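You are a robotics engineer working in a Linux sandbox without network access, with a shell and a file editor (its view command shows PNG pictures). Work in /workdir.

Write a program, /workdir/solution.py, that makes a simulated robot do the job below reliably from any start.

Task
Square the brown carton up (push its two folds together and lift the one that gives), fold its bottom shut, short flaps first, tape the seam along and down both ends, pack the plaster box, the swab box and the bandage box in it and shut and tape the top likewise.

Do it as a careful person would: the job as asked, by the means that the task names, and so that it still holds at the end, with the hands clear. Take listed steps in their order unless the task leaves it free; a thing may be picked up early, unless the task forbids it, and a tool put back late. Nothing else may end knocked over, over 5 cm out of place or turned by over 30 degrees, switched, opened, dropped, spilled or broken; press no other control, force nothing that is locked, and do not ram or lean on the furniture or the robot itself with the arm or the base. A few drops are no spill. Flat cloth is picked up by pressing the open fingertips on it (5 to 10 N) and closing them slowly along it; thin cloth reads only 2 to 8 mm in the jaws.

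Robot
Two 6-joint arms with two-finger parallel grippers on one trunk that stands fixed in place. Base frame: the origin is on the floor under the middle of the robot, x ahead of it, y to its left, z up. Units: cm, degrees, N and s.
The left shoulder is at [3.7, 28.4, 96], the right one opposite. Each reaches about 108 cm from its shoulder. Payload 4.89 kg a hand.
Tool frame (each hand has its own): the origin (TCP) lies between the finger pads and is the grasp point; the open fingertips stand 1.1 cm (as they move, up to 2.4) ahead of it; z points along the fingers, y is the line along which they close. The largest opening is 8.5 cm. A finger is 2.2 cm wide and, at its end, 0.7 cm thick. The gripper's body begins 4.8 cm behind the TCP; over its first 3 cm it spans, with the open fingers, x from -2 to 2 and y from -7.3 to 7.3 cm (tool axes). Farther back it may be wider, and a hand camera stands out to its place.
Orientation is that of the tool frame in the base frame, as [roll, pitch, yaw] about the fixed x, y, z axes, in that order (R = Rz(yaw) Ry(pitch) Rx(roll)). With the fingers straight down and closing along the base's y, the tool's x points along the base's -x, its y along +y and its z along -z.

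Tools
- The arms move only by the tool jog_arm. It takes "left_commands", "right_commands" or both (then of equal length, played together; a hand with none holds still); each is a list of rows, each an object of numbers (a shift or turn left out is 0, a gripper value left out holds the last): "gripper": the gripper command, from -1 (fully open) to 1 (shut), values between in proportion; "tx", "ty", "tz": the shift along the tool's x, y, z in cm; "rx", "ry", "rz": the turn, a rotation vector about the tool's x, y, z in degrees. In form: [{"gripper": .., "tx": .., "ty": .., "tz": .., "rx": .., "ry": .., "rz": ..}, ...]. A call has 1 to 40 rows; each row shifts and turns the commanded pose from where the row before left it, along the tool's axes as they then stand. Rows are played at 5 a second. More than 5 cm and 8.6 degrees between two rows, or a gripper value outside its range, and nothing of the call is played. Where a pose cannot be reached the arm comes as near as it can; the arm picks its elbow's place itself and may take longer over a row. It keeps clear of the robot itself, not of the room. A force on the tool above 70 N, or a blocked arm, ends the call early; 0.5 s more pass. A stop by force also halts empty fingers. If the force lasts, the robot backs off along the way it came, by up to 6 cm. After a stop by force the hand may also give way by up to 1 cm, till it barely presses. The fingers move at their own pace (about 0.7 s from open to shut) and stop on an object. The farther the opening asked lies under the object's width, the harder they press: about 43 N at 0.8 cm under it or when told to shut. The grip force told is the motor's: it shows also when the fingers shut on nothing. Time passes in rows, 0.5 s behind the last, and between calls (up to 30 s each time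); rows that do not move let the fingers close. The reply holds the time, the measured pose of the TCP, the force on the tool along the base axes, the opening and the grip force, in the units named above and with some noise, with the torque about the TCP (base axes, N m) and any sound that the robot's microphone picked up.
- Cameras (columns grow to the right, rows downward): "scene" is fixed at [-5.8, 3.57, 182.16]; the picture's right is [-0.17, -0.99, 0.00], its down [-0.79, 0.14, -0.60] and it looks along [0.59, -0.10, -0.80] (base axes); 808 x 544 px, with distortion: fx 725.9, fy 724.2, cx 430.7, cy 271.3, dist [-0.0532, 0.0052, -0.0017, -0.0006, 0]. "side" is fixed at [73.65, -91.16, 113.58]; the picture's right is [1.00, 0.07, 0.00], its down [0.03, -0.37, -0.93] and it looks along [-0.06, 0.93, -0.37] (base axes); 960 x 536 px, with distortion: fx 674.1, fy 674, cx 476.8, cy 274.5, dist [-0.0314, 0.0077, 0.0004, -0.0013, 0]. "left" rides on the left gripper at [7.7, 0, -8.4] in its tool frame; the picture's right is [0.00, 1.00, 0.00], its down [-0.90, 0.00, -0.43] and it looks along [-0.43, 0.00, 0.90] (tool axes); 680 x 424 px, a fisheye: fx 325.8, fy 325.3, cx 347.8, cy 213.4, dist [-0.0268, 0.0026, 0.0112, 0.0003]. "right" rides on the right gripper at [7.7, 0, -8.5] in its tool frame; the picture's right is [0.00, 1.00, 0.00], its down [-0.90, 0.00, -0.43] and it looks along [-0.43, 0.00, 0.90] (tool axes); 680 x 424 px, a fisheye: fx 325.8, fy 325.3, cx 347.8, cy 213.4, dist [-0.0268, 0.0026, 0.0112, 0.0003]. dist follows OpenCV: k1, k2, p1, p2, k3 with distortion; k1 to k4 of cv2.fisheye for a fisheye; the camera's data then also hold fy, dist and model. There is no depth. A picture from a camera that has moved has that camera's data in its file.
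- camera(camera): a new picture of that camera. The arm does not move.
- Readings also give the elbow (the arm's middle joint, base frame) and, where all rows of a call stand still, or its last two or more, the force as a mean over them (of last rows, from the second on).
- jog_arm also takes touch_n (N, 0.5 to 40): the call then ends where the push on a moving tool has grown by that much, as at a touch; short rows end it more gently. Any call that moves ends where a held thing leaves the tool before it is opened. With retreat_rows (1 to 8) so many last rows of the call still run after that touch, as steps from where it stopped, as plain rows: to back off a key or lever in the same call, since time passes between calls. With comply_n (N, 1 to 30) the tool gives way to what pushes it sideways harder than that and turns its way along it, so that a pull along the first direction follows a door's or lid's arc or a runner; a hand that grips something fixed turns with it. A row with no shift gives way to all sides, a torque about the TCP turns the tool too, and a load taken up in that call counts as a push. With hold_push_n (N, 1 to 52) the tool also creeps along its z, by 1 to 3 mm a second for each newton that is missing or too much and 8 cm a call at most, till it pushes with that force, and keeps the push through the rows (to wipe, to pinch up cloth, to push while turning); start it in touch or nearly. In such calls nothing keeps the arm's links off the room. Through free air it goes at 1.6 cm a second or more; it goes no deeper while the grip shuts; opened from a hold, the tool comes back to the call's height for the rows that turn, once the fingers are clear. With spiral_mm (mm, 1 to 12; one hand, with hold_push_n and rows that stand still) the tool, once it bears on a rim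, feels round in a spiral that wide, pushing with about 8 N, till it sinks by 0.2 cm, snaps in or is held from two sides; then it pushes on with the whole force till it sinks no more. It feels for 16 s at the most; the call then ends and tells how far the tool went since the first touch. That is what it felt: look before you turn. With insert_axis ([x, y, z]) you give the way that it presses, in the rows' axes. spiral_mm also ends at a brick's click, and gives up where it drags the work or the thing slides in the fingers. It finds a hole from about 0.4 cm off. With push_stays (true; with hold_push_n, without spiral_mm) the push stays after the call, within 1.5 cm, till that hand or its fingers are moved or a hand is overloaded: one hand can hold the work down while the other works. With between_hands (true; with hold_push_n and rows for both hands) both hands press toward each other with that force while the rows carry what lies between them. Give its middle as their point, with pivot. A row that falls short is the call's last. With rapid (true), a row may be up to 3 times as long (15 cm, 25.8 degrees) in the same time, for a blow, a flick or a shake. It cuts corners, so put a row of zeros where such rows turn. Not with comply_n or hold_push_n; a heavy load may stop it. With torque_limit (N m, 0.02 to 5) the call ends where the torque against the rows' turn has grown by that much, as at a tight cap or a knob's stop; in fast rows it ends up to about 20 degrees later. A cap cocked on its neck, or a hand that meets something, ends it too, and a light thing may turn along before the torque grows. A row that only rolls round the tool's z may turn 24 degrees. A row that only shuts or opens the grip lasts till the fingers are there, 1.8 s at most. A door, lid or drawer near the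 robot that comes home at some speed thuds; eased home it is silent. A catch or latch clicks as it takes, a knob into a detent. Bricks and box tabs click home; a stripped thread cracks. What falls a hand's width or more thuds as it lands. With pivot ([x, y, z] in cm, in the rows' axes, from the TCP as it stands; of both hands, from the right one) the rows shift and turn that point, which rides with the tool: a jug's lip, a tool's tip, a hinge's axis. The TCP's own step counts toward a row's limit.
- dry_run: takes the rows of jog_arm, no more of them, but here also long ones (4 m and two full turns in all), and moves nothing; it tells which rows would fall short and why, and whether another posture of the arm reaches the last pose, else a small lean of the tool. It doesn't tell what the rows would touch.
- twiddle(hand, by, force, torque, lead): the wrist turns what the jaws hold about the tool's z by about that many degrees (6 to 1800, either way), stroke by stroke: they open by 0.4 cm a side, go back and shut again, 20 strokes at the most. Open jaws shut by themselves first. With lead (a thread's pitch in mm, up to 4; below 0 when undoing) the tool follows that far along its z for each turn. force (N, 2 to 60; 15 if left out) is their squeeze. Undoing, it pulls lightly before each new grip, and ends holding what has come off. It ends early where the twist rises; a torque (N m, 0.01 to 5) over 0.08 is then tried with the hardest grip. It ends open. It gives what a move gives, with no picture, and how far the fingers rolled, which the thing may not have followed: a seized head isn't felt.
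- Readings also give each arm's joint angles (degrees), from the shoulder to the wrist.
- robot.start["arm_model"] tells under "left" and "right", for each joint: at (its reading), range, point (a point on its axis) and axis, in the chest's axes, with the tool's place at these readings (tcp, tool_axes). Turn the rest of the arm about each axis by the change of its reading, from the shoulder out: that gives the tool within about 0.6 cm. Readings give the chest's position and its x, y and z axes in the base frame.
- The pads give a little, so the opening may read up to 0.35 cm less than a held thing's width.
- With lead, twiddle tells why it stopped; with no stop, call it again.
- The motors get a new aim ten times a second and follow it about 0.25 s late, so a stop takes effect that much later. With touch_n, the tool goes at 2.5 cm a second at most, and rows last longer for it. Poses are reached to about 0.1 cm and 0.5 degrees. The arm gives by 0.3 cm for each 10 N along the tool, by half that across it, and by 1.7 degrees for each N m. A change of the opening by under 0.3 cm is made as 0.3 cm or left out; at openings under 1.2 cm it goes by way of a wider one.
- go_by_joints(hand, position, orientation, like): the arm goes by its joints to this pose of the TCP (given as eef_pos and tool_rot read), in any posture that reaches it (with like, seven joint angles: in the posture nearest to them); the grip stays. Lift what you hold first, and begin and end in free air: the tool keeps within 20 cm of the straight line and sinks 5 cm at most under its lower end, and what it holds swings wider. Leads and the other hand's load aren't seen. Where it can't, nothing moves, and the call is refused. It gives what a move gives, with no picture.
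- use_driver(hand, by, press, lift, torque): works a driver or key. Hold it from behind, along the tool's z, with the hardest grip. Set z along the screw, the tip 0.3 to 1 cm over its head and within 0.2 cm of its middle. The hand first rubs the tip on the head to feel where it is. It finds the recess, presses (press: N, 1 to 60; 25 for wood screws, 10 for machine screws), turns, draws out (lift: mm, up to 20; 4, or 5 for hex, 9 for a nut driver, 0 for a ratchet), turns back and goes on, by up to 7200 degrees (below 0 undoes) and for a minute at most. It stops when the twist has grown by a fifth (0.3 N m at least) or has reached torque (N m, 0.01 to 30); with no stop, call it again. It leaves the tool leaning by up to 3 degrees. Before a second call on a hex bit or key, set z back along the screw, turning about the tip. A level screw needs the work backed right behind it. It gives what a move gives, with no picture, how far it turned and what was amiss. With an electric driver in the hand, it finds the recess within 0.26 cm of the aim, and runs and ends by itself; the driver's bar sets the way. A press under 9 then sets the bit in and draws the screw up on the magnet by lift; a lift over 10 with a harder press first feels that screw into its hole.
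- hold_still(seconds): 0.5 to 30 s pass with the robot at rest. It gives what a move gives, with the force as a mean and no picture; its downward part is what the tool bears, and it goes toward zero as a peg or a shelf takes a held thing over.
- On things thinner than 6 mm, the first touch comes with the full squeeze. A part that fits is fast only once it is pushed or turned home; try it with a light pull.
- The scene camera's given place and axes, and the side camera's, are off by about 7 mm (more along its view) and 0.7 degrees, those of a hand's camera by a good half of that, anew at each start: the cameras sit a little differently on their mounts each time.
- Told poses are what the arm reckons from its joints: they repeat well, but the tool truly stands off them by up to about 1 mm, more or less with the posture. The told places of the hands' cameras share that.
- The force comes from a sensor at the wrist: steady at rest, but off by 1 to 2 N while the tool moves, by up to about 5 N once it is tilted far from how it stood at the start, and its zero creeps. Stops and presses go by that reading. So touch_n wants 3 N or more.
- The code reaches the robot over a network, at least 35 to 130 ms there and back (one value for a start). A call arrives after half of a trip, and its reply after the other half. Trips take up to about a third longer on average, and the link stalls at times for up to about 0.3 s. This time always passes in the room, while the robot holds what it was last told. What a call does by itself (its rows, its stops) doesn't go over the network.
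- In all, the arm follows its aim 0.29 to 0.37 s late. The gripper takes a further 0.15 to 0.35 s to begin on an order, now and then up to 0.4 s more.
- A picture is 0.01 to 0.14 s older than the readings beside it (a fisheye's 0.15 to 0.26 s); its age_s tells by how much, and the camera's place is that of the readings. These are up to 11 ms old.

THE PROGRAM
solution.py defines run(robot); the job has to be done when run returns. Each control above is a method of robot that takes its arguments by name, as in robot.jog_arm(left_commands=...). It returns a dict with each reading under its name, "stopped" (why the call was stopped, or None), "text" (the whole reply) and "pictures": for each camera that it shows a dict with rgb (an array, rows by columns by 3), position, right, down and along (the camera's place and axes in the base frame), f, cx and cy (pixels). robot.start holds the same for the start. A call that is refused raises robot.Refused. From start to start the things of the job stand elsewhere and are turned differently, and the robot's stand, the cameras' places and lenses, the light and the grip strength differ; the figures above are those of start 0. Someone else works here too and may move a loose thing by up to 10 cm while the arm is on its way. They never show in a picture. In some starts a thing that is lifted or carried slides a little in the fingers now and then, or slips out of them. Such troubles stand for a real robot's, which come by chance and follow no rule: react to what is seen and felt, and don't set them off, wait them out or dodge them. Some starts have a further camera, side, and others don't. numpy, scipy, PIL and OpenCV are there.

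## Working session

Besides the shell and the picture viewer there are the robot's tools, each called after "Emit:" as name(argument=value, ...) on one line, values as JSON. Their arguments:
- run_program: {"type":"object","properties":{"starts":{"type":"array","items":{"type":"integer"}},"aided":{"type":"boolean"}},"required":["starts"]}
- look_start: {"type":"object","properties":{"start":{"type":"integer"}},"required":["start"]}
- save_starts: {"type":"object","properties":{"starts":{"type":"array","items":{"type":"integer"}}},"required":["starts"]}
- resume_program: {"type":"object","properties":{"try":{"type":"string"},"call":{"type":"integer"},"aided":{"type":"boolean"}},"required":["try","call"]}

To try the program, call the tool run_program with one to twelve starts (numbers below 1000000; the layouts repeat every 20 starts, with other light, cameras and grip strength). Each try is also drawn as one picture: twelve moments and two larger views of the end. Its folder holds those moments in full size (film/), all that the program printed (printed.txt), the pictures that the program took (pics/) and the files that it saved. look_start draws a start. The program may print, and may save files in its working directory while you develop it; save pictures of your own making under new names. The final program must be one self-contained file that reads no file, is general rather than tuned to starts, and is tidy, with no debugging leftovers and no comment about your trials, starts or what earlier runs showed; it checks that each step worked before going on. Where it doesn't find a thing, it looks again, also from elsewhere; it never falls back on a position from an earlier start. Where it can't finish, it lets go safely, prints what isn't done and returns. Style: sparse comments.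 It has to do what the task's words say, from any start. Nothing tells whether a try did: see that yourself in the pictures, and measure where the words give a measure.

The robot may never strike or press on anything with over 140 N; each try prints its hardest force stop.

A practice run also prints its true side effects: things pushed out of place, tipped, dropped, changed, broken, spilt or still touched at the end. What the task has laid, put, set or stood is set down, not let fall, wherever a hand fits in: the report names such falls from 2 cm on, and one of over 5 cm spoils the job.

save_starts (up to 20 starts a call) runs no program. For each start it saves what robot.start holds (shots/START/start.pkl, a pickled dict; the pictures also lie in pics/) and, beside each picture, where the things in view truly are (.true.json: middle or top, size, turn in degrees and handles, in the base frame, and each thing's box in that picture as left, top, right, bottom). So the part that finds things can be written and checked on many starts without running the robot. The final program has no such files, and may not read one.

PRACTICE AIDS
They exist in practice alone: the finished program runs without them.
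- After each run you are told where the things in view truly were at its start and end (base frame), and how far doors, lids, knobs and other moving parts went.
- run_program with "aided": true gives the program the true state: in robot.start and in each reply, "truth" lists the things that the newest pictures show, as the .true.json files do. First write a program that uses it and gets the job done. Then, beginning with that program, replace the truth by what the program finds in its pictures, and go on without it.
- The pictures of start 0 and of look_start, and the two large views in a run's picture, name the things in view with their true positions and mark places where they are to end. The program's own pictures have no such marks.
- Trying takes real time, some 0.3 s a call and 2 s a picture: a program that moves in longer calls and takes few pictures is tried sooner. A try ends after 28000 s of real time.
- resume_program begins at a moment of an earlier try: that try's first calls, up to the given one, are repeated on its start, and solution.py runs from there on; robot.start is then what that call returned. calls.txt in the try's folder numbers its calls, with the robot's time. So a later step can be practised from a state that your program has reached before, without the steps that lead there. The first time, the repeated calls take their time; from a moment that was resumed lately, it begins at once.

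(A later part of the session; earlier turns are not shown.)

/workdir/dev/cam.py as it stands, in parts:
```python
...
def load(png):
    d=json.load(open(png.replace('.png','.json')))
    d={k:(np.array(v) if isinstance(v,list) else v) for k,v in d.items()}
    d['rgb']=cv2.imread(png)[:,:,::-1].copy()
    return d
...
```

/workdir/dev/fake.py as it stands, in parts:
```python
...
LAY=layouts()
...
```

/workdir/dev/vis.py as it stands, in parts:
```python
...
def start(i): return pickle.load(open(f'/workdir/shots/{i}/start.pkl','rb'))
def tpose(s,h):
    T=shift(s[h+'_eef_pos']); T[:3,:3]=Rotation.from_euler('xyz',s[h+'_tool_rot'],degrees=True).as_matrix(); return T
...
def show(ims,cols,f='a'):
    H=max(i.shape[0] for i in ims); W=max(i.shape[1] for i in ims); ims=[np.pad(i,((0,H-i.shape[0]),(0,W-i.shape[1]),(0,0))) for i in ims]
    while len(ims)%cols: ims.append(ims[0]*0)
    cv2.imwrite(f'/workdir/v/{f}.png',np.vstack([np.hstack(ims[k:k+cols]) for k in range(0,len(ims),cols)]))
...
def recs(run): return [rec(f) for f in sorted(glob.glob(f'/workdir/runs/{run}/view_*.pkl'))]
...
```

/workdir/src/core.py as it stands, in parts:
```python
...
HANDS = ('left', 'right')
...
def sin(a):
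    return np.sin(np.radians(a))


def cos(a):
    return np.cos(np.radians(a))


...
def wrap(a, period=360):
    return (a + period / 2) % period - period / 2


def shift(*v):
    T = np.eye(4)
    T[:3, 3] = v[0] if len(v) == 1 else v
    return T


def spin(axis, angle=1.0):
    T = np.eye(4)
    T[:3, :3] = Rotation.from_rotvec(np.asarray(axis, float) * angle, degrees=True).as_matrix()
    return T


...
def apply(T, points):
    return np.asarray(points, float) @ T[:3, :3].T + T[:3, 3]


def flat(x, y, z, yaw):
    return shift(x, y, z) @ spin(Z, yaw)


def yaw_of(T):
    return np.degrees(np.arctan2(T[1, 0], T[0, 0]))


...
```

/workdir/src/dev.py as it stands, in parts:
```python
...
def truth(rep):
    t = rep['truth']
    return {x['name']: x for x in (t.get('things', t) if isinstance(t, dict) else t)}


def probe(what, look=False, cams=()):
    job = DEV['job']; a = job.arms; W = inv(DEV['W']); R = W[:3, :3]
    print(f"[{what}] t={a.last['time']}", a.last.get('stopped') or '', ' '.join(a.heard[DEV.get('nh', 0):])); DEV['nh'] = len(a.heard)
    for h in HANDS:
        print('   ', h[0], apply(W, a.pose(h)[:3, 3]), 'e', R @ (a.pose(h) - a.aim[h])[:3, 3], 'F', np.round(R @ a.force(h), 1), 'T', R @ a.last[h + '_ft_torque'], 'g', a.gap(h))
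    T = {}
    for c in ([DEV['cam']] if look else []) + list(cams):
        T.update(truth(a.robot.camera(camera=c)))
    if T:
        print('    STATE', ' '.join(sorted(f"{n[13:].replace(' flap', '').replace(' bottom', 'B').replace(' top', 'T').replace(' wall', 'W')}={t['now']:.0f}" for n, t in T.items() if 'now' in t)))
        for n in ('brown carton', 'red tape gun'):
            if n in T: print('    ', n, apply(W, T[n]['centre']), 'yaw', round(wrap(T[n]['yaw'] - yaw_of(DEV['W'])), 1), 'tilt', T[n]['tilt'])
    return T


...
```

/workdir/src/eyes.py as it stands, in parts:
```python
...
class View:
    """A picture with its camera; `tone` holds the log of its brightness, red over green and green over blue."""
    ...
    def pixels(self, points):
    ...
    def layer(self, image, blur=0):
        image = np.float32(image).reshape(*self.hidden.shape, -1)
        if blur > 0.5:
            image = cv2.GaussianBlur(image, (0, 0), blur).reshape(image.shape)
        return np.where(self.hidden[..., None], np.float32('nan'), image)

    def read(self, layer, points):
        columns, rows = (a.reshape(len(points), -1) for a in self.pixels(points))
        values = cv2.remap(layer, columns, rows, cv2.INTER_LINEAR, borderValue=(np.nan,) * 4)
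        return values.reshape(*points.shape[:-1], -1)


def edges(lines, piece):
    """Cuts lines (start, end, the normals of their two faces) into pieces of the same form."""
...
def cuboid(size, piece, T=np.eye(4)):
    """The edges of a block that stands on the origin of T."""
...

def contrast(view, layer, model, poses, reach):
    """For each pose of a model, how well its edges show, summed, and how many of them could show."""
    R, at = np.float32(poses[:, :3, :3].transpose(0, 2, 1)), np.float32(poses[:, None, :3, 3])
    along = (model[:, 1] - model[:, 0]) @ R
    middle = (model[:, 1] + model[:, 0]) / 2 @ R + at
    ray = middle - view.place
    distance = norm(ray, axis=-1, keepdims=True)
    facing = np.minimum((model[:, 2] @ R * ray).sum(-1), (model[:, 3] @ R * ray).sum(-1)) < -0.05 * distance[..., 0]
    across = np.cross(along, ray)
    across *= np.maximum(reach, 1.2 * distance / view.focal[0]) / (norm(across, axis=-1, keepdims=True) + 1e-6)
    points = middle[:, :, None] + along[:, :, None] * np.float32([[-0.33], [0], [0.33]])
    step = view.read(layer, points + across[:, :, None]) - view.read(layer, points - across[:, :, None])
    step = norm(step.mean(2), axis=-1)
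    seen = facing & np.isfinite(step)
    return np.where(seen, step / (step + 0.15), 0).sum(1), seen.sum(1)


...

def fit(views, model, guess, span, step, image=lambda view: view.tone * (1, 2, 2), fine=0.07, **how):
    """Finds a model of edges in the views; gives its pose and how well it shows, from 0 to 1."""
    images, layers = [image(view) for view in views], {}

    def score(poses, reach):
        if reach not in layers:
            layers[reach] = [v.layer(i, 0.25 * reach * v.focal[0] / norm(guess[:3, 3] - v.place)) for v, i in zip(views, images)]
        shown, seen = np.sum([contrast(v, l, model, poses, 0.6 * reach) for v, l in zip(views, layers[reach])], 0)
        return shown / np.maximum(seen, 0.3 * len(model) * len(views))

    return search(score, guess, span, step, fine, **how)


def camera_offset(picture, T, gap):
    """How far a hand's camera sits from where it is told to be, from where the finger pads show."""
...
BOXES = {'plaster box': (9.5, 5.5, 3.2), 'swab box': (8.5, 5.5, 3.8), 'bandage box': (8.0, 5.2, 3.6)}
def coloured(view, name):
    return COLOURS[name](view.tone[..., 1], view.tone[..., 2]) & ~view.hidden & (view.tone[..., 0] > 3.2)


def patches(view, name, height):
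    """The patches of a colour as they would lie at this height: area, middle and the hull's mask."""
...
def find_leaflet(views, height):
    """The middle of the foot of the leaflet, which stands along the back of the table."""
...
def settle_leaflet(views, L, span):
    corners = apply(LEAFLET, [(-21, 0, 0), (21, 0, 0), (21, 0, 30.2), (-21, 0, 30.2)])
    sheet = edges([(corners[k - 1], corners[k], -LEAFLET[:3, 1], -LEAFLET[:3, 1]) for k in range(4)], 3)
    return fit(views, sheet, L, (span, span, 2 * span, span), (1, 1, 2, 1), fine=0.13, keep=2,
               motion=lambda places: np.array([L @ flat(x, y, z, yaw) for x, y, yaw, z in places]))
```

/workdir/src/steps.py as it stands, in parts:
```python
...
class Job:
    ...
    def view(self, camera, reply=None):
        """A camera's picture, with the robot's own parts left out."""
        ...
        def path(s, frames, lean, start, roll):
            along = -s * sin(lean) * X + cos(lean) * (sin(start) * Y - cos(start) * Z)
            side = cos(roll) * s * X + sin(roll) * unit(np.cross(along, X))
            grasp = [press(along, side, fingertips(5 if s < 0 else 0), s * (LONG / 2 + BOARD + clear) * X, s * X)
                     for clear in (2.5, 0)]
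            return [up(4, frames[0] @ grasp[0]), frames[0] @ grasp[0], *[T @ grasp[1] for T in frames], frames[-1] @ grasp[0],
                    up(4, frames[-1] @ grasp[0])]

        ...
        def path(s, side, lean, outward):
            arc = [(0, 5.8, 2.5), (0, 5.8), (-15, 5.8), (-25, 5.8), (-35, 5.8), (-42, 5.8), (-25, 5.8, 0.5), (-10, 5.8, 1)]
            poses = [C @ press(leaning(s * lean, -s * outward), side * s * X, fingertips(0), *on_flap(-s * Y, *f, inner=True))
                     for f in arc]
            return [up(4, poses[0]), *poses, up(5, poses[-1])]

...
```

View /workdir/v/a.png

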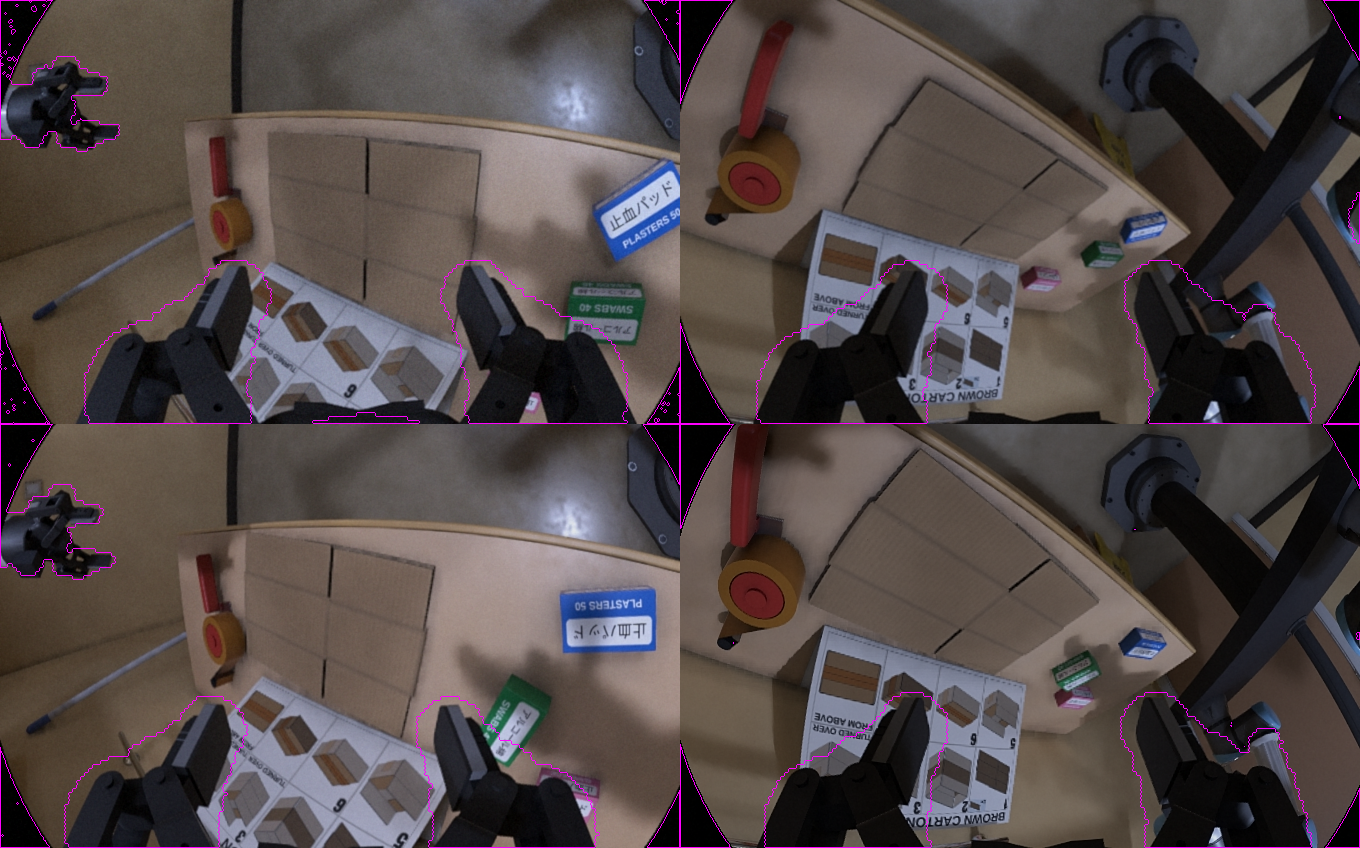

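```bash
cd /workdir && cat > /tmp/a.py <<'E'
exec(open('/workdir/dev/vis.py').read())
ims=[]
def ortho(v,F,z,img,u0=-16,u1=31,v0=-16,v1=16,k=9):
    U,Vv=np.meshgrid(np.arange(u0,u1,1/k),np.arange(v1,v0,-1/k))
    P=apply(F,np.dstack([U,Vv,U*0+z])); c,r=v.pixels(P)
    return cv2.remap(img,c,r,cv2.INTER_LINEAR)
for i in (0,5,3):
    v=recs(f'038_start{i}')[-2]
    c=v.truth['brown carton']; F=flat(*c['centre'][:2],72,c['yaw'])
    ims.append(ortho(v,F,0.8,v.bgr))
    t=ortho(v,F,0.8,cv2.GaussianBlur(v.tone,(0,0),1.5))
    m=np.median(t.reshape(-1,3),0)
    ims.append(np.uint8(np.clip(128+(t[...,2]-m[2])*1200,0,255))[...,None].repeat(3,2))
    ims.append(np.uint8(np.clip(128+(t[...,2]-m[2]-t[...,1]+m[1])*1200,0,255))[...,None].repeat(3,2))
show(ims,3)
E
python3 /tmp/a.py
```

```text
(no output)
```

View /workdir/v/a.png

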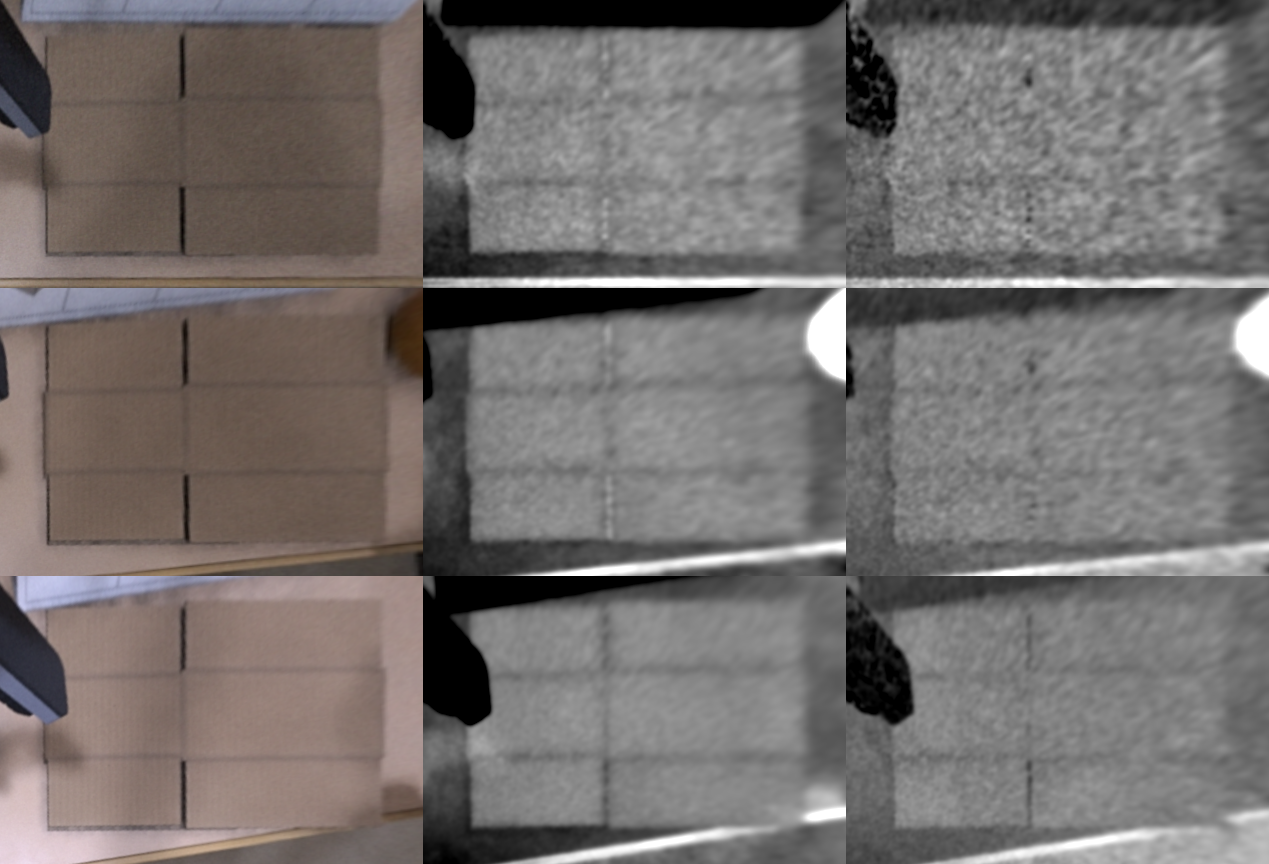

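```bash
cd /workdir && python3 - <<'E'
s=open('src/eyes.py').read()
s=s.replace('''def contrast(view, layer, model, poses, reach):
    """For each pose of a model, how well its edges show, summed, and how many of them could show."""''','''def outline(corners, piece):
    """The edges of a level shape whose corners run anticlockwise."""
    return edges([(corners[k - 1], corners[k], Z, Z) for k in range(len(corners))], piece)


def strip(u0, u1, v0, v1, z0, z1, piece):
    return outline([(u0, v0, z0), (u1, v0, z1), (u1, v1, z1), (u0, v1, z0)], piece)


def contrast(view, layer, model, poses, reach, signed):
    """For each pose of a model, how well its edges show, summed, and how many of them could show."""''')
s=s.replace('''    step = norm(step.mean(2), axis=-1)
''','''    step = np.maximum(step.mean((2, 3)), 0) if signed else norm(step.mean(2), axis=-1)
''')
s=s.replace("fine=0.07, **how):\n    \"\"\"Finds a model of edges in the views; gives its pose and how well it shows, from 0 to 1.\"\"\"","fine=0.07, signed=False, **how):\n    \"\"\"Finds a model of edges in the views; gives its pose and how well it shows, from 0 to 1.\n\n    With `signed` the model is an outline, and the image has to be higher inside it.\n    \"\"\"")
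s=s.replace("0.6 * reach) for v, l","0.6 * reach, signed) for v, l")
s+='''

def find_flat(views, guess, span, turn):
    """The middle of the lower long wall of the flat carton, from its outline and the slots between its flaps."""
    def card(view):
        return view.tone @ np.float32([-1, 0, 3])

    shape = outline([(-10.9, -12.3, 0.6), (4.2, -12.3, 1.1), (26, -12.3, 1.1), (26, 12.3, 1.1), (4.2, 12.3, 1.1),
                     (-10.9, 12.3, 0.6)], 3)
    slots = [strip(4, 4.5, v, v + 7, 1.1, 1.1, 1.5) for v in (-12, 5)]
    F, _ = fit(views, shape, guess, (span, span, turn), (1.6, 1.6, 5), card, 0.4, True)
    return fit(views, np.vstack([shape, *slots]), F, (0.8, 0.8, 2), (0.2, 0.2, 0.7), card, 0.05, True, keep=2)
'''
open('src/eyes.py','w').write(s)
E
cat > /tmp/a.py <<'E'
exec(open('/workdir/dev/vis.py').read())
for i in range(10):
    V=recs(f'038_start{i}')
    t0=time.time(); L,s=find_leaflet(V[:-4],72); L[2,3]=72
    L2,s2=settle_leaflet(V[-4:],L,2)
    c=LAY[i]['brown carton']; F=flat(*c['centre'][:2],72,c['yaw'])
    out=[]
    for W in (V[-2:],V[-2:-1],V[-1:],V[-4:-2]):
        t0=time.time(); G,sc=find_flat(W,L@shift(-7.6,-15,0),14,30); D=inv(F)@G
        out.append(f'{D[0,3]:5.2f} {D[1,3]:5.2f} {yaw_of(D):5.1f} s{sc:.2f}')
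    D=inv(L2)@F
    print(i,' | '.join(out),f't{time.time()-t0:.1f}','L',L2[:3,3],round(yaw_of(L2),1),round(s2,2),'F',D[:2,3],round(yaw_of(D)))
E
python3 /tmp/a.py
```

```text
0 -0.34 -0.12   0.1 s0.56 | -0.24 -0.12   0.3 s0.62 | -0.34 -0.07  -0.2 s0.54 | -0.29  1.19   0.3 s0.52 t0.2 L [87.39 -9.44 72.12] -45.2 0.72 F [ -7.38 -14.21] 0
1 -0.20  0.26  -0.1 s0.39 | -0.10  0.31  -0.1 s0.51 | -0.79 -0.09   0.4 s0.45 | -0.20  0.27  -0.6 s0.46 t0.3 L [74.65 -3.97 72.5 ] -43.0 0.67 F [-14.94 -16.16] -8
2  0.09 -0.28   0.2 s0.46 |  0.14 -0.28   0.2 s0.62 | -0.61 -0.23  -0.2 s0.52 | -0.01  1.22   0.0 s0.49 t0.3 L [80.12 -2.67 72.5 ] -45.0 0.74 F [ -7.56 -13.82] 0
3 -0.26  0.06   0.2 s0.40 | -0.06  0.11   0.5 s0.54 | -0.86 -0.15   0.3 s0.56 | -0.16  0.31  -0.0 s0.43 t0.3 L [ 54.77 -23.    72.62] -90.0 0.67 F [ -8.9  -13.87] -9
4 -0.51  0.02   0.4 s0.51 | -1.10  3.81   4.7 s0.33 | -0.66  0.01   0.6 s0.52 | -1.45  3.79   5.6 s0.33 t0.3 L [79.97 -9.89 72.38] -44.7 0.72 F [ -4.64 -16.59] -6
5  0.07 -0.18   0.4 s0.58 |  0.08 -0.12   0.6 s0.59 |  0.07 -0.23   0.4 s0.58 |  0.03  0.13   0.4 s0.61 t0.3 L [86.87 -8.65 72.12] -44.5 0.73 F [ -2.4  -13.92] -7
6  0.09 -0.04  -0.7 s0.42 |  0.25  0.02  -0.2 s0.56 | -0.41  0.26  -0.0 s0.48 |  0.29 -0.09  -0.0 s0.44 t0.3 L [84.2   6.21 72.62] -42.0 0.69 F [ -3.75 -14.96] -8
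7  0.22 -0.27  -0.7 s0.45 |  0.22 -0.22  -0.9 s0.62 | -0.58 -0.47   0.3 s0.60 |  0.17 -0.32  -0.3 s0.47 t0.3 L [80.86 -3.63 72.75] -43.0 0.72 F [ -5.88 -14.46] -1
8 -0.24  0.02   0.4 s0.48 | -0.04 -0.03  -0.5 s0.50 |  0.12 -3.23  -3.4 s0.35 |  9.47  4.99  -6.0 s0.24 t0.3 L [84.86 -1.08 72.5 ] -45.0 0.71 F [ -0.53 -18.37] 5
9 -0.06 -0.09  -0.1 s0.55 | -0.02 -0.09  -0.3 s0.64 | -0.11 -0.09  -0.1 s0.47 | -0.15  0.05  -0.1 s0.54 t0.3 L [91.06 -6.1  72.25] -45.0 0.7 F [ -5.98 -16.73] 10
```

```bash
cd /workdir && cat > /tmp/a.py <<'E'
exec(open('/workdir/dev/vis.py').read())
ims=[]
# profiles across u at flap rows, and across v, in the true frame, z=1.2
for j,name in ((-2,'left'),(-1,'right')):
    PU=[];PV=[]
    for i in range(10):
        v=recs(f'038_start{i}')[j]; c=LAY[i]['brown carton']; F=flat(*c['centre'][:2],72,c['yaw'])
        lay=v.layer(v.tone[...,0])
        us=np.concatenate([np.arange(-12.4,-9.9,.2),np.arange(3,5.5,.2),np.arange(24.8,27.3,.2)])
        vs=np.concatenate([np.arange(-11,-6,.5),np.arange(6,11,.5)])
        P=apply(F,np.array([[(u,w,1.2) for w in vs] for u in us])); p=np.nanmean(v.read(lay,P)[...,0],1); PU.append(p-p[13])
        ws=np.concatenate([np.arange(-13.4,-11.2,.2),np.arange(-5.8,-3.6,.2),np.arange(3.8,6,.2),np.arange(11.4,13.6,.2)])
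        P=apply(F,np.array([[(u,w,1.2) for u in np.arange(5.5,10,.5)] for w in ws])); p=np.nanmean(v.read(lay,P)[...,0],1); PV.append(p-p[11])
    print(name); 
    print(' '.join(f'{u:.1f}:{x*100:.0f}' for u,x in zip(us,np.nanmedian(PU,0))))
    print(' '.join(f'{u:.1f}:{x*100:.0f}' for u,x in zip(ws,np.nanmedian(PV,0))))
    print('slot per start',[round(float(us[13+np.argmin(p[13:26])]),1) for p in PU])
E
python3 /tmp/a.py 2>/dev/null
```

```text
left
-12.4:37 -12.2:35 -12.0:33 -11.8:31 -11.6:29 -11.4:25 -11.2:21 -11.0:-8 -10.8:-4 -10.6:5 -10.4:10 -10.2:9 -10.0:9 3.0:0 3.2:0 3.4:1 3.6:-5 3.8:-36 4.0:-68 4.2:-80 4.4:-50 4.6:-14 4.8:-2 5.0:-1 5.2:-1 5.4:-1 24.8:-7 25.0:-7 25.2:-8 25.4:-8 25.6:-6 25.8:-4 26.0:-3 26.2:-1 26.4:1 26.6:4 26.8:7 27.0:9 27.2:9
-13.4:16 -13.2:18 -13.0:16 -12.8:11 -12.6:1 -12.4:-2 -12.2:1 -12.0:1 -11.8:1 -11.6:1 -11.4:0 -11.2:0 -5.8:-2 -5.6:-3 -5.4:-5 -5.2:-7 -5.0:-9 -4.8:-8 -4.6:-4 -4.4:-1 -4.2:-0 -4.0:0 -3.8:-0 3.8:-1 4.0:-1 4.2:-2 4.4:-4 4.6:-6 4.8:-6 5.0:-4 5.2:-1 5.4:1 5.6:2 5.8:1 11.4:5 11.6:5 11.8:5 12.0:7 12.2:8 12.4:6 12.6:8 12.8:10 13.0:10 13.2:12 13.4:19
slot per start [4.0, 4.0, 4.2, 4.0, 3.8, 4.2, 4.4, 4.4, 4.2, 4.2]
right
-12.4:35 -12.2:35 -12.0:35 -11.8:35 -11.6:35 -11.4:35 -11.2:35 -11.0:34 -10.8:33 -10.6:31 -10.4:28 -10.2:24 -10.0:19 3.0:0 3.2:-3 3.4:-17 3.6:-36 3.8:-55 4.0:-43 4.2:-28 4.4:-8 4.6:-0 4.8:-1 5.0:-0 5.2:-0 5.4:-1 24.8:-2 25.0:-2 25.2:-6 25.4:-13 25.6:-45 25.8:-60 26.0:-46 26.2:-24 26.4:-6 26.6:4 26.8:9 27.0:13 27.2:15
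-13.4:16 -13.2:14 -13.0:7 -12.8:-6 -12.6:-20 -12.4:-13 -12.2:2 -12.0:2 -11.8:2 -11.6:1 -11.4:0 -11.2:0 -5.8:-2 -5.6:-3 -5.4:-4 -5.2:-6 -5.0:-9 -4.8:-9 -4.6:-7 -4.4:-4 -4.2:-1 -4.0:-1 -3.8:-1 3.8:-2 4.0:-2 4.2:-3 4.4:-4 4.6:-6 4.8:-7 5.0:-4 5.2:-2 5.4:0 5.6:1 5.8:1 11.4:4 11.6:4 11.8:3 12.0:3 12.2:3 12.4:3 12.6:4 12.8:7 13.0:11 13.2:18 13.4:19
slot per start [4.0, 3.6, 3.8, 3.6, 3.6, 4.4, 4.0, 3.8, 4.0, 4.2]
```

```bash
cd /workdir && python3 - <<'E'
s=open('src/eyes.py').read()
i=s.index('def find_flat')
s=s[:i]+'''def find_flat(views, guess, span, turn):
    """The middle of the lower long wall of the flat carton, from its outline, its slots and its creases."""
    slots = [strip(3.7, 4.3, v - 3.6, v + 3.6, 1.3, 1.3, 1.5) for v in (-8.6, 8.6)]
    creases = [strip(*u, v - 0.3, v + 0.3, *z, 4) for v in (-4.85, 4.85) for u, z in (((-10, 3), (0.7, 1.2)), ((5, 25), (1.3, 1.3)))]
    shape = np.vstack([strip(-10.9, 25.9, -12.4, 12.4, 0.5, 0.9, 3), *slots])
    F, _ = fit(views, shape, guess, (span, span, turn), (1, 1, 3), lambda v: v.tone @ np.float32([-1, 0, 3]), 0.5, True, keep=24)
    return fit(views, np.vstack([shape, *creases]), F, (0.8, 0.8, 2), (0.2, 0.2, 0.7), lambda v: -v.tone[..., 0], 0.05, True, keep=2)
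'''
open('src/eyes.py','w').write(s)
E
cat > /tmp/a.py <<'E'
exec(open('/workdir/dev/vis.py').read())
import os
if not os.path.exists('/tmp/L38.pkl'):
    Ls=[]
    for i in range(10):
        V=recs(f'038_start{i}'); L,s=find_leaflet(V[:-4],72); Ls.append(settle_leaflet(V[-4:],L,2)[0])
    pickle.dump(Ls,open('/tmp/L38.pkl','wb'))
Ls=pickle.load(open('/tmp/L38.pkl','rb'))
for i in range(10):
    V=recs(f'038_start{i}'); L=Ls[i].copy(); L[2,3]=72
    c=LAY[i]['brown carton']; F=flat(*c['centre'][:2],72,c['yaw'])
    out=[]
    for W in (V[-2:],V[-2:-1],V[-1:],V[-4:-2],V[:-4]):
        t0=time.time(); G,sc=find_flat(W,L@shift(-7.6,-15,0),14,30); D=inv(F)@G
        out.append(f'{D[0,3]:5.2f} {D[1,3]:5.2f} {yaw_of(D):5.1f} s{sc:.2f}')
    G,sc=find_flat(V[-2:],L@shift(-7.6,-15,0)@shift(15,0,0)@spin(Z,180),14,30)
    print(i,' | '.join(out),f't{time.time()-t0:.1f} flipped {sc:.2f}')
E
python3 /tmp/a.py
```

```text
0  0.03  0.01  -0.1 s0.38 | -0.12 -0.04   0.1 s0.40 |  0.08  0.11  -0.2 s0.38 | -0.12  0.16   0.1 s0.37 |  0.18 -0.14   0.1 s0.24 t3.4 flipped 0.29
1 -0.13  0.09  -0.0 s0.29 |  0.09  0.31  -0.3 s0.33 | -0.28 -0.21   0.2 s0.33 | -0.08  0.24  -0.4 s0.33 | -0.08  0.29  -0.3 s0.26 t3.7 flipped 0.24
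2  0.01 -0.13  -0.2 s0.35 |  0.21 -0.23   0.4 s0.38 | -0.19 -0.18   0.0 s0.36 |  0.06 -0.08   0.0 s0.37 |  0.01 -0.18   0.0 s0.31 t3.9 flipped 0.28
3 -0.16  0.09   0.4 s0.29 |  0.03  0.21   0.4 s0.35 | -0.38 -0.21   0.7 s0.35 | -0.26  0.34   0.0 s0.28 |  0.72  2.46   8.0 s0.22 t3.8 flipped 0.26
4 -0.27 -0.11   0.3 s0.36 | -0.27 -0.11   0.3 s0.38 | -0.22  0.04   0.3 s0.35 | -0.27 -0.01  -0.1 s0.36 | -0.41 -0.31   0.8 s0.22 t3.4 flipped 0.29
5  0.26 -0.10   0.5 s0.36 |  0.11 -0.10   0.9 s0.37 |  0.41 -0.10   0.3 s0.42 |  0.20  0.10   0.3 s0.40 |  0.21 -0.20   0.5 s0.28 t3.5 flipped 0.30
6  0.16  0.04  -0.3 s0.32 |  0.25 -0.22  -0.3 s0.35 |  0.04  0.08  -0.2 s0.34 |  0.16 -0.11  -0.5 s0.30 |  0.09 -0.12   0.3 s0.23 t3.5 flipped 0.25
7  0.07 -0.28  -0.1 s0.35 |  0.28 -0.19  -0.7 s0.38 | -0.17 -0.34   0.3 s0.42 |  0.07 -0.28  -0.5 s0.35 | -0.22 -0.19  -0.3 s0.24 t3.5 flipped 0.27
8  0.07 -0.17  -0.1 s0.34 |  0.02 -0.12  -0.5 s0.33 |  0.02 -0.32   0.7 s0.39 |  0.07 -0.52   0.6 s0.30 | -0.33 -0.57   0.3 s0.25 t3.4 flipped 0.27
9  0.16 -0.09   0.1 s0.36 |  0.12 -0.11  -0.1 s0.40 |  0.32  0.01   0.1 s0.37 |  0.13 -0.00   0.1 s0.37 | -0.16  0.15  -0.0 s0.24 t3.5 flipped 0.28
```

```bash
cd /workdir && cat >> dev/vis.py <<'E'
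def ortho(v,F,z,img,u0=-16,u1=31,v0=-16,v1=16,k=9,grid=0):
    U,Vv=np.meshgrid(np.arange(u0,u1,1/k),np.arange(v1,v0,-1/k))
    c,r=v.pixels(apply(F,np.dstack([U,Vv,U*0+z]))); im=cv2.remap(img,c,r,cv2.INTER_CUBIC)
    if grid:
        for u in range(int(np.ceil(u0/grid))*grid,int(u1)+1,grid):
            for w in range(int(np.ceil(v0/grid))*grid,int(v1)+1,grid): cv2.circle(im,(int((u-u0)*k),int((v1-w)*k)),2 if u==0 or w==0 else 1,(0,255,0),-1)
    return im
E
cat > /tmp/a.py <<'E'
exec(open('/workdir/dev/vis.py').read())
ims=[]
for i in (0,5,7):
    V=recs(f'038_start{i}'); v=V[-3]; c=v.truth['red tape gun']; G=flat(*c['centre'][:2],72,c['yaw']); print(apply(inv(G),v.place))
    ims+= [ortho(v,G,z,v.bgr,-18,18,-8,8,17,2) for z in (4.3,5.3)]
show(ims,2)
E
python3 /tmp/a.py
```

```text
[-25.54  -1.11  40.95]
[-23.05   4.16  40.9 ]
[-22.15  -0.63  41.47]
```

View /workdir/v/a.png

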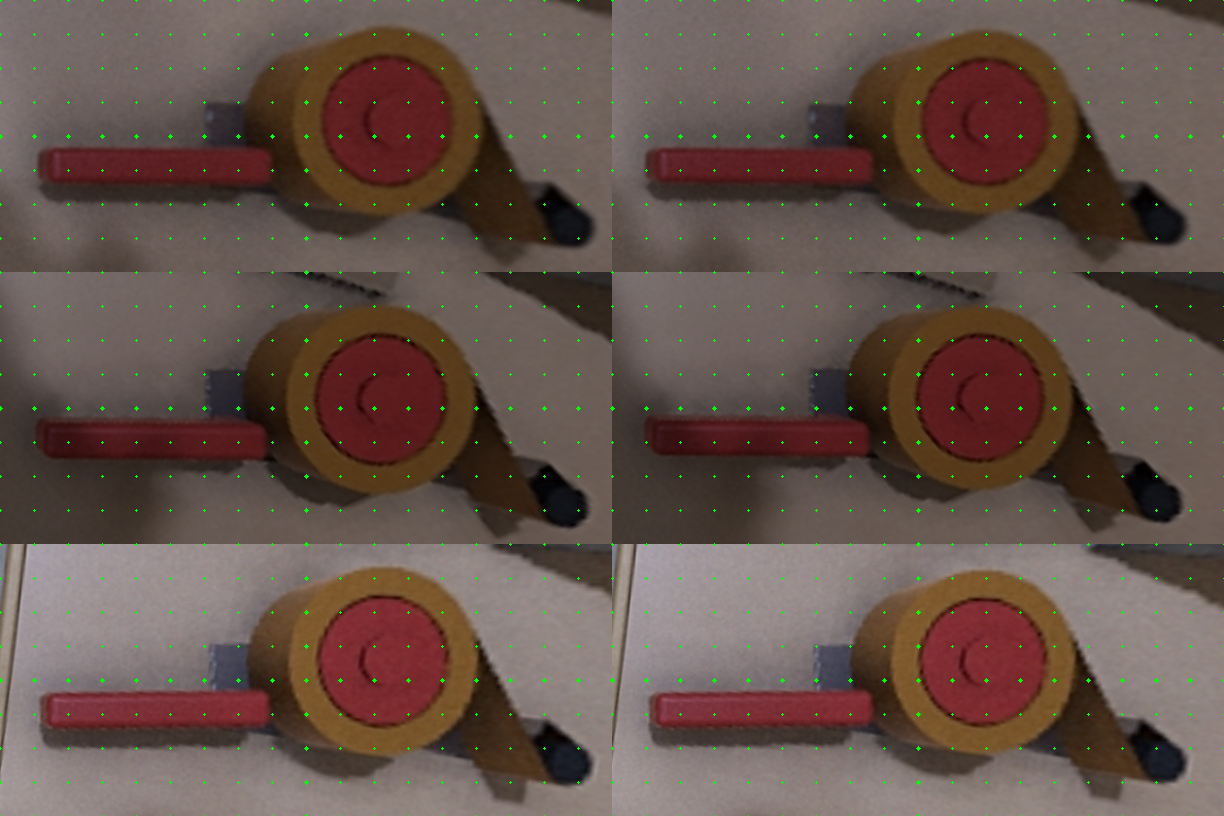

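```bash
cd /workdir && python3 - <<'E'
s=open('src/eyes.py').read()
s=s.replace('''    return fit(views, np.vstack([shape, *creases]), F, (0.8, 0.8, 2), (0.2, 0.2, 0.7), lambda v: -v.tone[..., 0], 0.05, True, keep=2)
''','''    F, _ = fit(views, np.vstack([shape, *creases]), F, (0.8, 0.8, 2), (0.2, 0.2, 0.7), dark, 0.05, True, keep=2)
    return F, max(fit([view], np.vstack(slots), F, (0.4, 0.4, 0), (0.2, 0.2, 1), dark, 0.2, True)[1] for view in views)
''')
s=s.replace('''    slots = [strip(3.7''','''    def dark(view):
        return -view.tone[..., 0]

    slots = [strip(3.7''')
s+='''

def find_edge(views, L):
    """How far the table's front edge, with its yellow band, lies before the leaflet."""
    E, _ = fit(views, strip(-40, 40, -0.5, 0.5, -0.5, -0.5, 4), L @ shift(0, -30, 0), (0, 8, 2), (0.4, 0.4, 1),
               lambda view: 2 * view.tone[..., 2], 0.2, True)
    return -(inv(L) @ E)[1, 3]


def ring(x, y, z, radius, piece):
    return outline([(x + radius * cos(a), y + radius * sin(a), z) for a in range(0, 360, 20)], piece)


def gun_edges(piece):
    """The handle, the hub and the roll of the tape gun, which lies on its side on the origin."""
    return np.vstack([cuboid((12.6, 2.2, 2.9), piece, shift(-8.8, -1.71, 1.4)), ring(3.35, 0.95, 5.7, 3.7, piece)])


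def find_gun(views, height, allowed):
    seen = [(view, middle) for view in views for area, middle, _ in patches(view, 'red', height + 4) if area > 12 and allowed(middle)]
    best, tried = (None, 0), []
    for _, middle in seen:
        if any(norm(middle - other) < 6 for other in tried):
            continue
        tried.append(middle)
        near = list({view: 0 for view, other in seen if norm(middle - other) < 16})
        G, _ = fit(near, gun_edges(2), flat(*middle[:2], height, 0), (12, 12, 180), (1.5, 1.5, 8),
                   lambda view: 0.2 * np.float32(coloured(view, 'red')), 0.4)
        found = fit(near, gun_edges(1.3), G, (0.6, 0.6, 3), (0.2, 0.2, 1), lambda v: v.tone[..., 1] - v.tone[..., 2] / 2, keep=2)
        best = max(best, found, key=lambda f: f[1])
    return best
'''
open('src/eyes.py','w').write(s)
E
cat > /tmp/a.py <<'E'
exec(open('/workdir/dev/vis.py').read())
Ls=pickle.load(open('/tmp/L38.pkl','rb'))
for i in range(10):
    V=recs(f'038_start{i}'); L=Ls[i].copy(); L[2,3]=72
    T={}
    for v in V: T.update(v.truth)
    c=T['red tape gun']; F=flat(*c['centre'][:2],72,c['yaw'])
    out=[]
    for W in (V[-3:-2],V[-1:],V[-2:-1],V[:-4]):
        t0=time.time(); G,sc=find_gun(W,72,lambda p:abs(apply(inv(L),p)[1]+10)<25)
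        if G is None: out.append('none'); continue
        D=inv(F)@G
        out.append(f'{D[0,3]:5.2f} {D[1,3]:5.2f} {yaw_of(D):5.1f} s{sc:.2f}')
    t=time.time()-t0
    D=inv(L)@F
    print(i,' | '.join(out),f't{t:.1f} edge {find_edge(V[-4:],L):.1f} gun in L',D[:2,3],round(yaw_of(D)),'flat',*[round(find_flat(V[-2:],L@shift(-7.6+15*k,-15,0)@spin(Z,180*k),14,30)[1],2) for k in (0,1)])
E
python3 /tmp/a.py; ls -la /tmp/leaf.npy
```

```text
0  0.23 -0.07  -0.0 s0.73 | -0.03  0.11   0.2 s0.68 |  0.03  0.63   1.5 s0.66 |  0.22 -0.11  -0.0 s0.56 t2.4 edge 29.4 gun in L [ 32.98 -10.  ] 90 flat 0.81 0.81
1 -0.04  0.30   0.2 s0.73 |  0.53  0.48   0.5 s0.66 |  6.74  2.71 -169.2 s0.57 |  0.24  0.29   0.5 s0.52 t2.3 edge 29.6 gun in L [34.36 -6.42] 72 flat 0.72 0.72
2  0.04  0.22  -0.3 s0.77 | -0.08  0.42  -0.0 s0.70 | -0.03 -0.37   1.3 s0.67 |  0.08  0.45  -0.5 s0.56 t3.6 edge 29.4 gun in L [32.96 -9.79] 90 flat 0.84 0.84
3 -0.23  0.16   0.3 s0.74 |  0.37 -0.04  -1.0 s0.59 |  0.47 -0.33   4.7 s0.62 |  0.19  0.13   2.5 s0.54 t1.3 edge 29.0 gun in L [33.7  -4.47] 81 flat 0.78 0.78
4  0.12  0.15   0.0 s0.76 |  0.23  0.25   0.3 s0.71 | -0.01  0.99   1.5 s0.68 | -0.38  0.94   3.5 s0.56 t2.5 edge 29.2 gun in L [ 30.95 -12.29] 95 flat 0.84 0.83
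5  0.00 -0.25  -0.0 s0.72 | -0.25 -0.09   0.3 s0.69 |  0.10 -0.15   3.5 s0.70 |  0.24 -0.27   0.0 s0.53 t4.0 edge 29.8 gun in L [ 32.99 -10.13] 101 flat 0.81 0.82
6  0.31  0.08   0.0 s0.72 |  0.16  0.15  -0.2 s0.71 |  6.86  0.32 160.0 s0.65 |  0.59  0.26   0.3 s0.51 t2.1 edge 28.6 gun in L [32.33 -4.82] 83 flat 0.81 0.81
7  0.23  0.10   0.8 s0.75 |  0.04  0.20   0.8 s0.62 | -0.24 -0.43   1.8 s0.70 |  0.04  0.20   0.7 s0.49 t3.7 edge 29.4 gun in L [ 31.04 -12.85] 95 flat 0.81 0.81
8  0.12 -0.02   0.0 s0.71 |  0.25  0.03   0.0 s0.71 | -0.41 -0.01   1.3 s0.68 | -0.10  0.49   0.0 s0.56 t2.6 edge 29.0 gun in L [31.08 -9.25] 81 flat 0.81 0.8
9  0.43 -0.17  -0.5 s0.73 |  0.28 -0.16  -1.2 s0.72 |  5.76 -0.84 118.5 s0.61 |  1.81  0.74  -1.2 s0.46 t1.8 edge 29.6 gun in L [32.48 -3.86] 86 flat 0.84 0.84
-rw-r--r-- 1 agent agent 5248 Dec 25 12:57 /tmp/leaf.npy
```

```bash
cd /workdir && cat > /tmp/a.py <<'E'
exec(open('/workdir/dev/vis.py').read())
out=[]
for i in range(20):
    s=start(i); V=[]
    for c,p in s['pictures'].items():
        off=camera_offset(p,tpose(s,c),s[c+'_finger_gap'])[0] if c in HANDS else (0,0,0)
        V.append(View(p,off))
    L,sc=find_leaflet(V,72); L[2,3]=72; out.append(L)
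    R=inv(L); T=LAY[i]
    f=lambda n:'(%.0f,%.0f,%.0f)'%(*apply(R,T[n]['centre'])[:2],wrap(T[n]['yaw']-yaw_of(L),180 if 'box' in n else 360))
    print(i,L[:2,3].round(0),round(yaw_of(L)),'base',R[:2,3].round(0),*[f(n) for n in ('brown carton','plaster box','swab box','bandage box','red tape gun')])
pickle.dump(out,open('/workdir/dev/leaflets.pkl','wb'))
E
python3 /tmp/a.py
```

```text
0 [ 87. -10.] -45 base [-69. -55.] (-8,-14,0) (-37,-24,42) (-36,-12,13) (-30,2,5) (33,-8,90)
1 [74. -4.] -44 base [-56. -49.] (-14,-16,-7) (-41,-22,75) (-35,-10,-86) (-37,2,-88) (35,-6,73)
2 [80. -2.] -46 base [-58. -56.] (-7,-14,1) (-30,-22,2) (-27,-12,-28) (-28,-1,18) (34,-9,91)
3 [ 55. -24.] -91 base [-23. -55.] (-10,-14,-8) (-37,-24,-12) (-31,-14,4) (-37,-3,75) (33,-4,82)
4 [ 79. -10.] -45 base [-63. -49.] (-4,-16,-6) (-38,-17,-78) (-29,-12,-89) (-30,2,-44) (37,-10,90)
5 [88. -7.] -44 base [-68. -56.] (-2,-15,-7) (-34,-25,14) (-26,-11,74) (-36,-3,5) (39,-11,89)
6 [84.  6.] -41 base [-59. -60.] (-4,-15,-9) (-39,-20,-3) (-38,-8,-13) (-29,3,89) (38,-13,86)
7 [82. -3.] -44 base [-61. -54.] (-6,-15,0) (-34,-24,-34) (-34,-12,-71) (-33,-2,1) (31,-13,96)
8 [84. -1.] -45 base [-60. -60.] (0,-18,6) (-37,-21,-0) (-39,-11,30) (-38,0,40) (41,-13,90)
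9 [92. -7.] -45 base [-70. -61.] (-7,-17,10) (-39,-23,-52) (-35,-12,2) (-32,-1,38) (34,-11,90)
10 [81.  5.] -44 base [-55. -60.] (-8,-15,-1) (-32,-23,-81) (-35,-12,-42) (-33,-2,-1) (33,-11,89)
11 [80. -4.] -41 base [-63. -50.] (-5,-13,-4) (-35,-19,-10) (-38,-9,-3) (-29,4,-36) (34,-10,107)
12 [87. -2.] -46 base [-62. -61.] (-4,-16,6) (-32,-23,-1) (-37,-12,26) (-37,-1,-52) (37,-10,91)
13 [80. -2.] -45 base [-58. -55.] (-7,-14,0) (-33,-21,-0) (-33,-12,-0) (-29,-1,56) (33,-10,90)
14 [84. -6.] -45 base [-63. -55.] (-1,-18,8) (-35,-24,7) (-30,-11,-18) (-27,1,-14) (40,-13,90)
15 [91. -6.] -44 base [-69. -60.] (-1,-17,-8) (-32,-23,40) (-36,-11,-2) (-29,-1,-16) (40,-13,90)
16 [83.  1.] -44 base [-59. -59.] (-7,-14,-1) (-32,-23,35) (-36,-11,-62) (-37,1,-78) (33,-10,89)
17 [85.  8.] -44 base [-55. -65.] (-7,-19,15) (-31,-22,-3) (-29,-12,-4) (-37,-0,-53) (34,-15,89)
18 [91. -6.] -45 base [-68. -60.] (-8,-14,0) (-33,-21,0) (-34,-11,6) (-38,-1,81) (33,-9,90)
19 [84. -3.] -45 base [-61. -58.] (4,-20,6) (-31,-25,-64) (-30,-15,6) (-29,-3,-27) (45,-14,90)
```

```bash
cd /workdir && cat > /tmp/a.py <<'E'
exec(open('/workdir/dev/vis.py').read())
for i in range(10):
    V=recs(f'038_start{i}'); T={}
    for v in V:
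        for n,t in v.truth.items():
            if n in('brown carton','red tape gun',*BOXES):
                if n in T and norm(np.subtract(T[n],t['centre']))>.3: print(i,n,T[n],t['centre'],v.d['time'])
                T[n]=t['centre']
E
python3 /tmp/a.py; ls runs/038_start0; tail -5 runs/038_start0/calls.txt | cut -c1-200; ls runs | tail -3; grep -il "someone\|moved" runs/*/*.txt | head
```

```text
calls.txt
film
film.png
pics
printed.txt
solution.py
view_000.pkl
view_001.pkl
view_002.pkl
view_003.pkl
view_004.pkl
view_005.pkl
view_006.pkl
view_007.pkl
2 4.9 s camera
3 5.0 s camera
4 8.6 s jog_arm
5 8.8 s camera
6 8.9 s camera
038_start7
038_start8
038_start9
runs/023_start13/printed.txt
runs/035_start13/printed.txt
```

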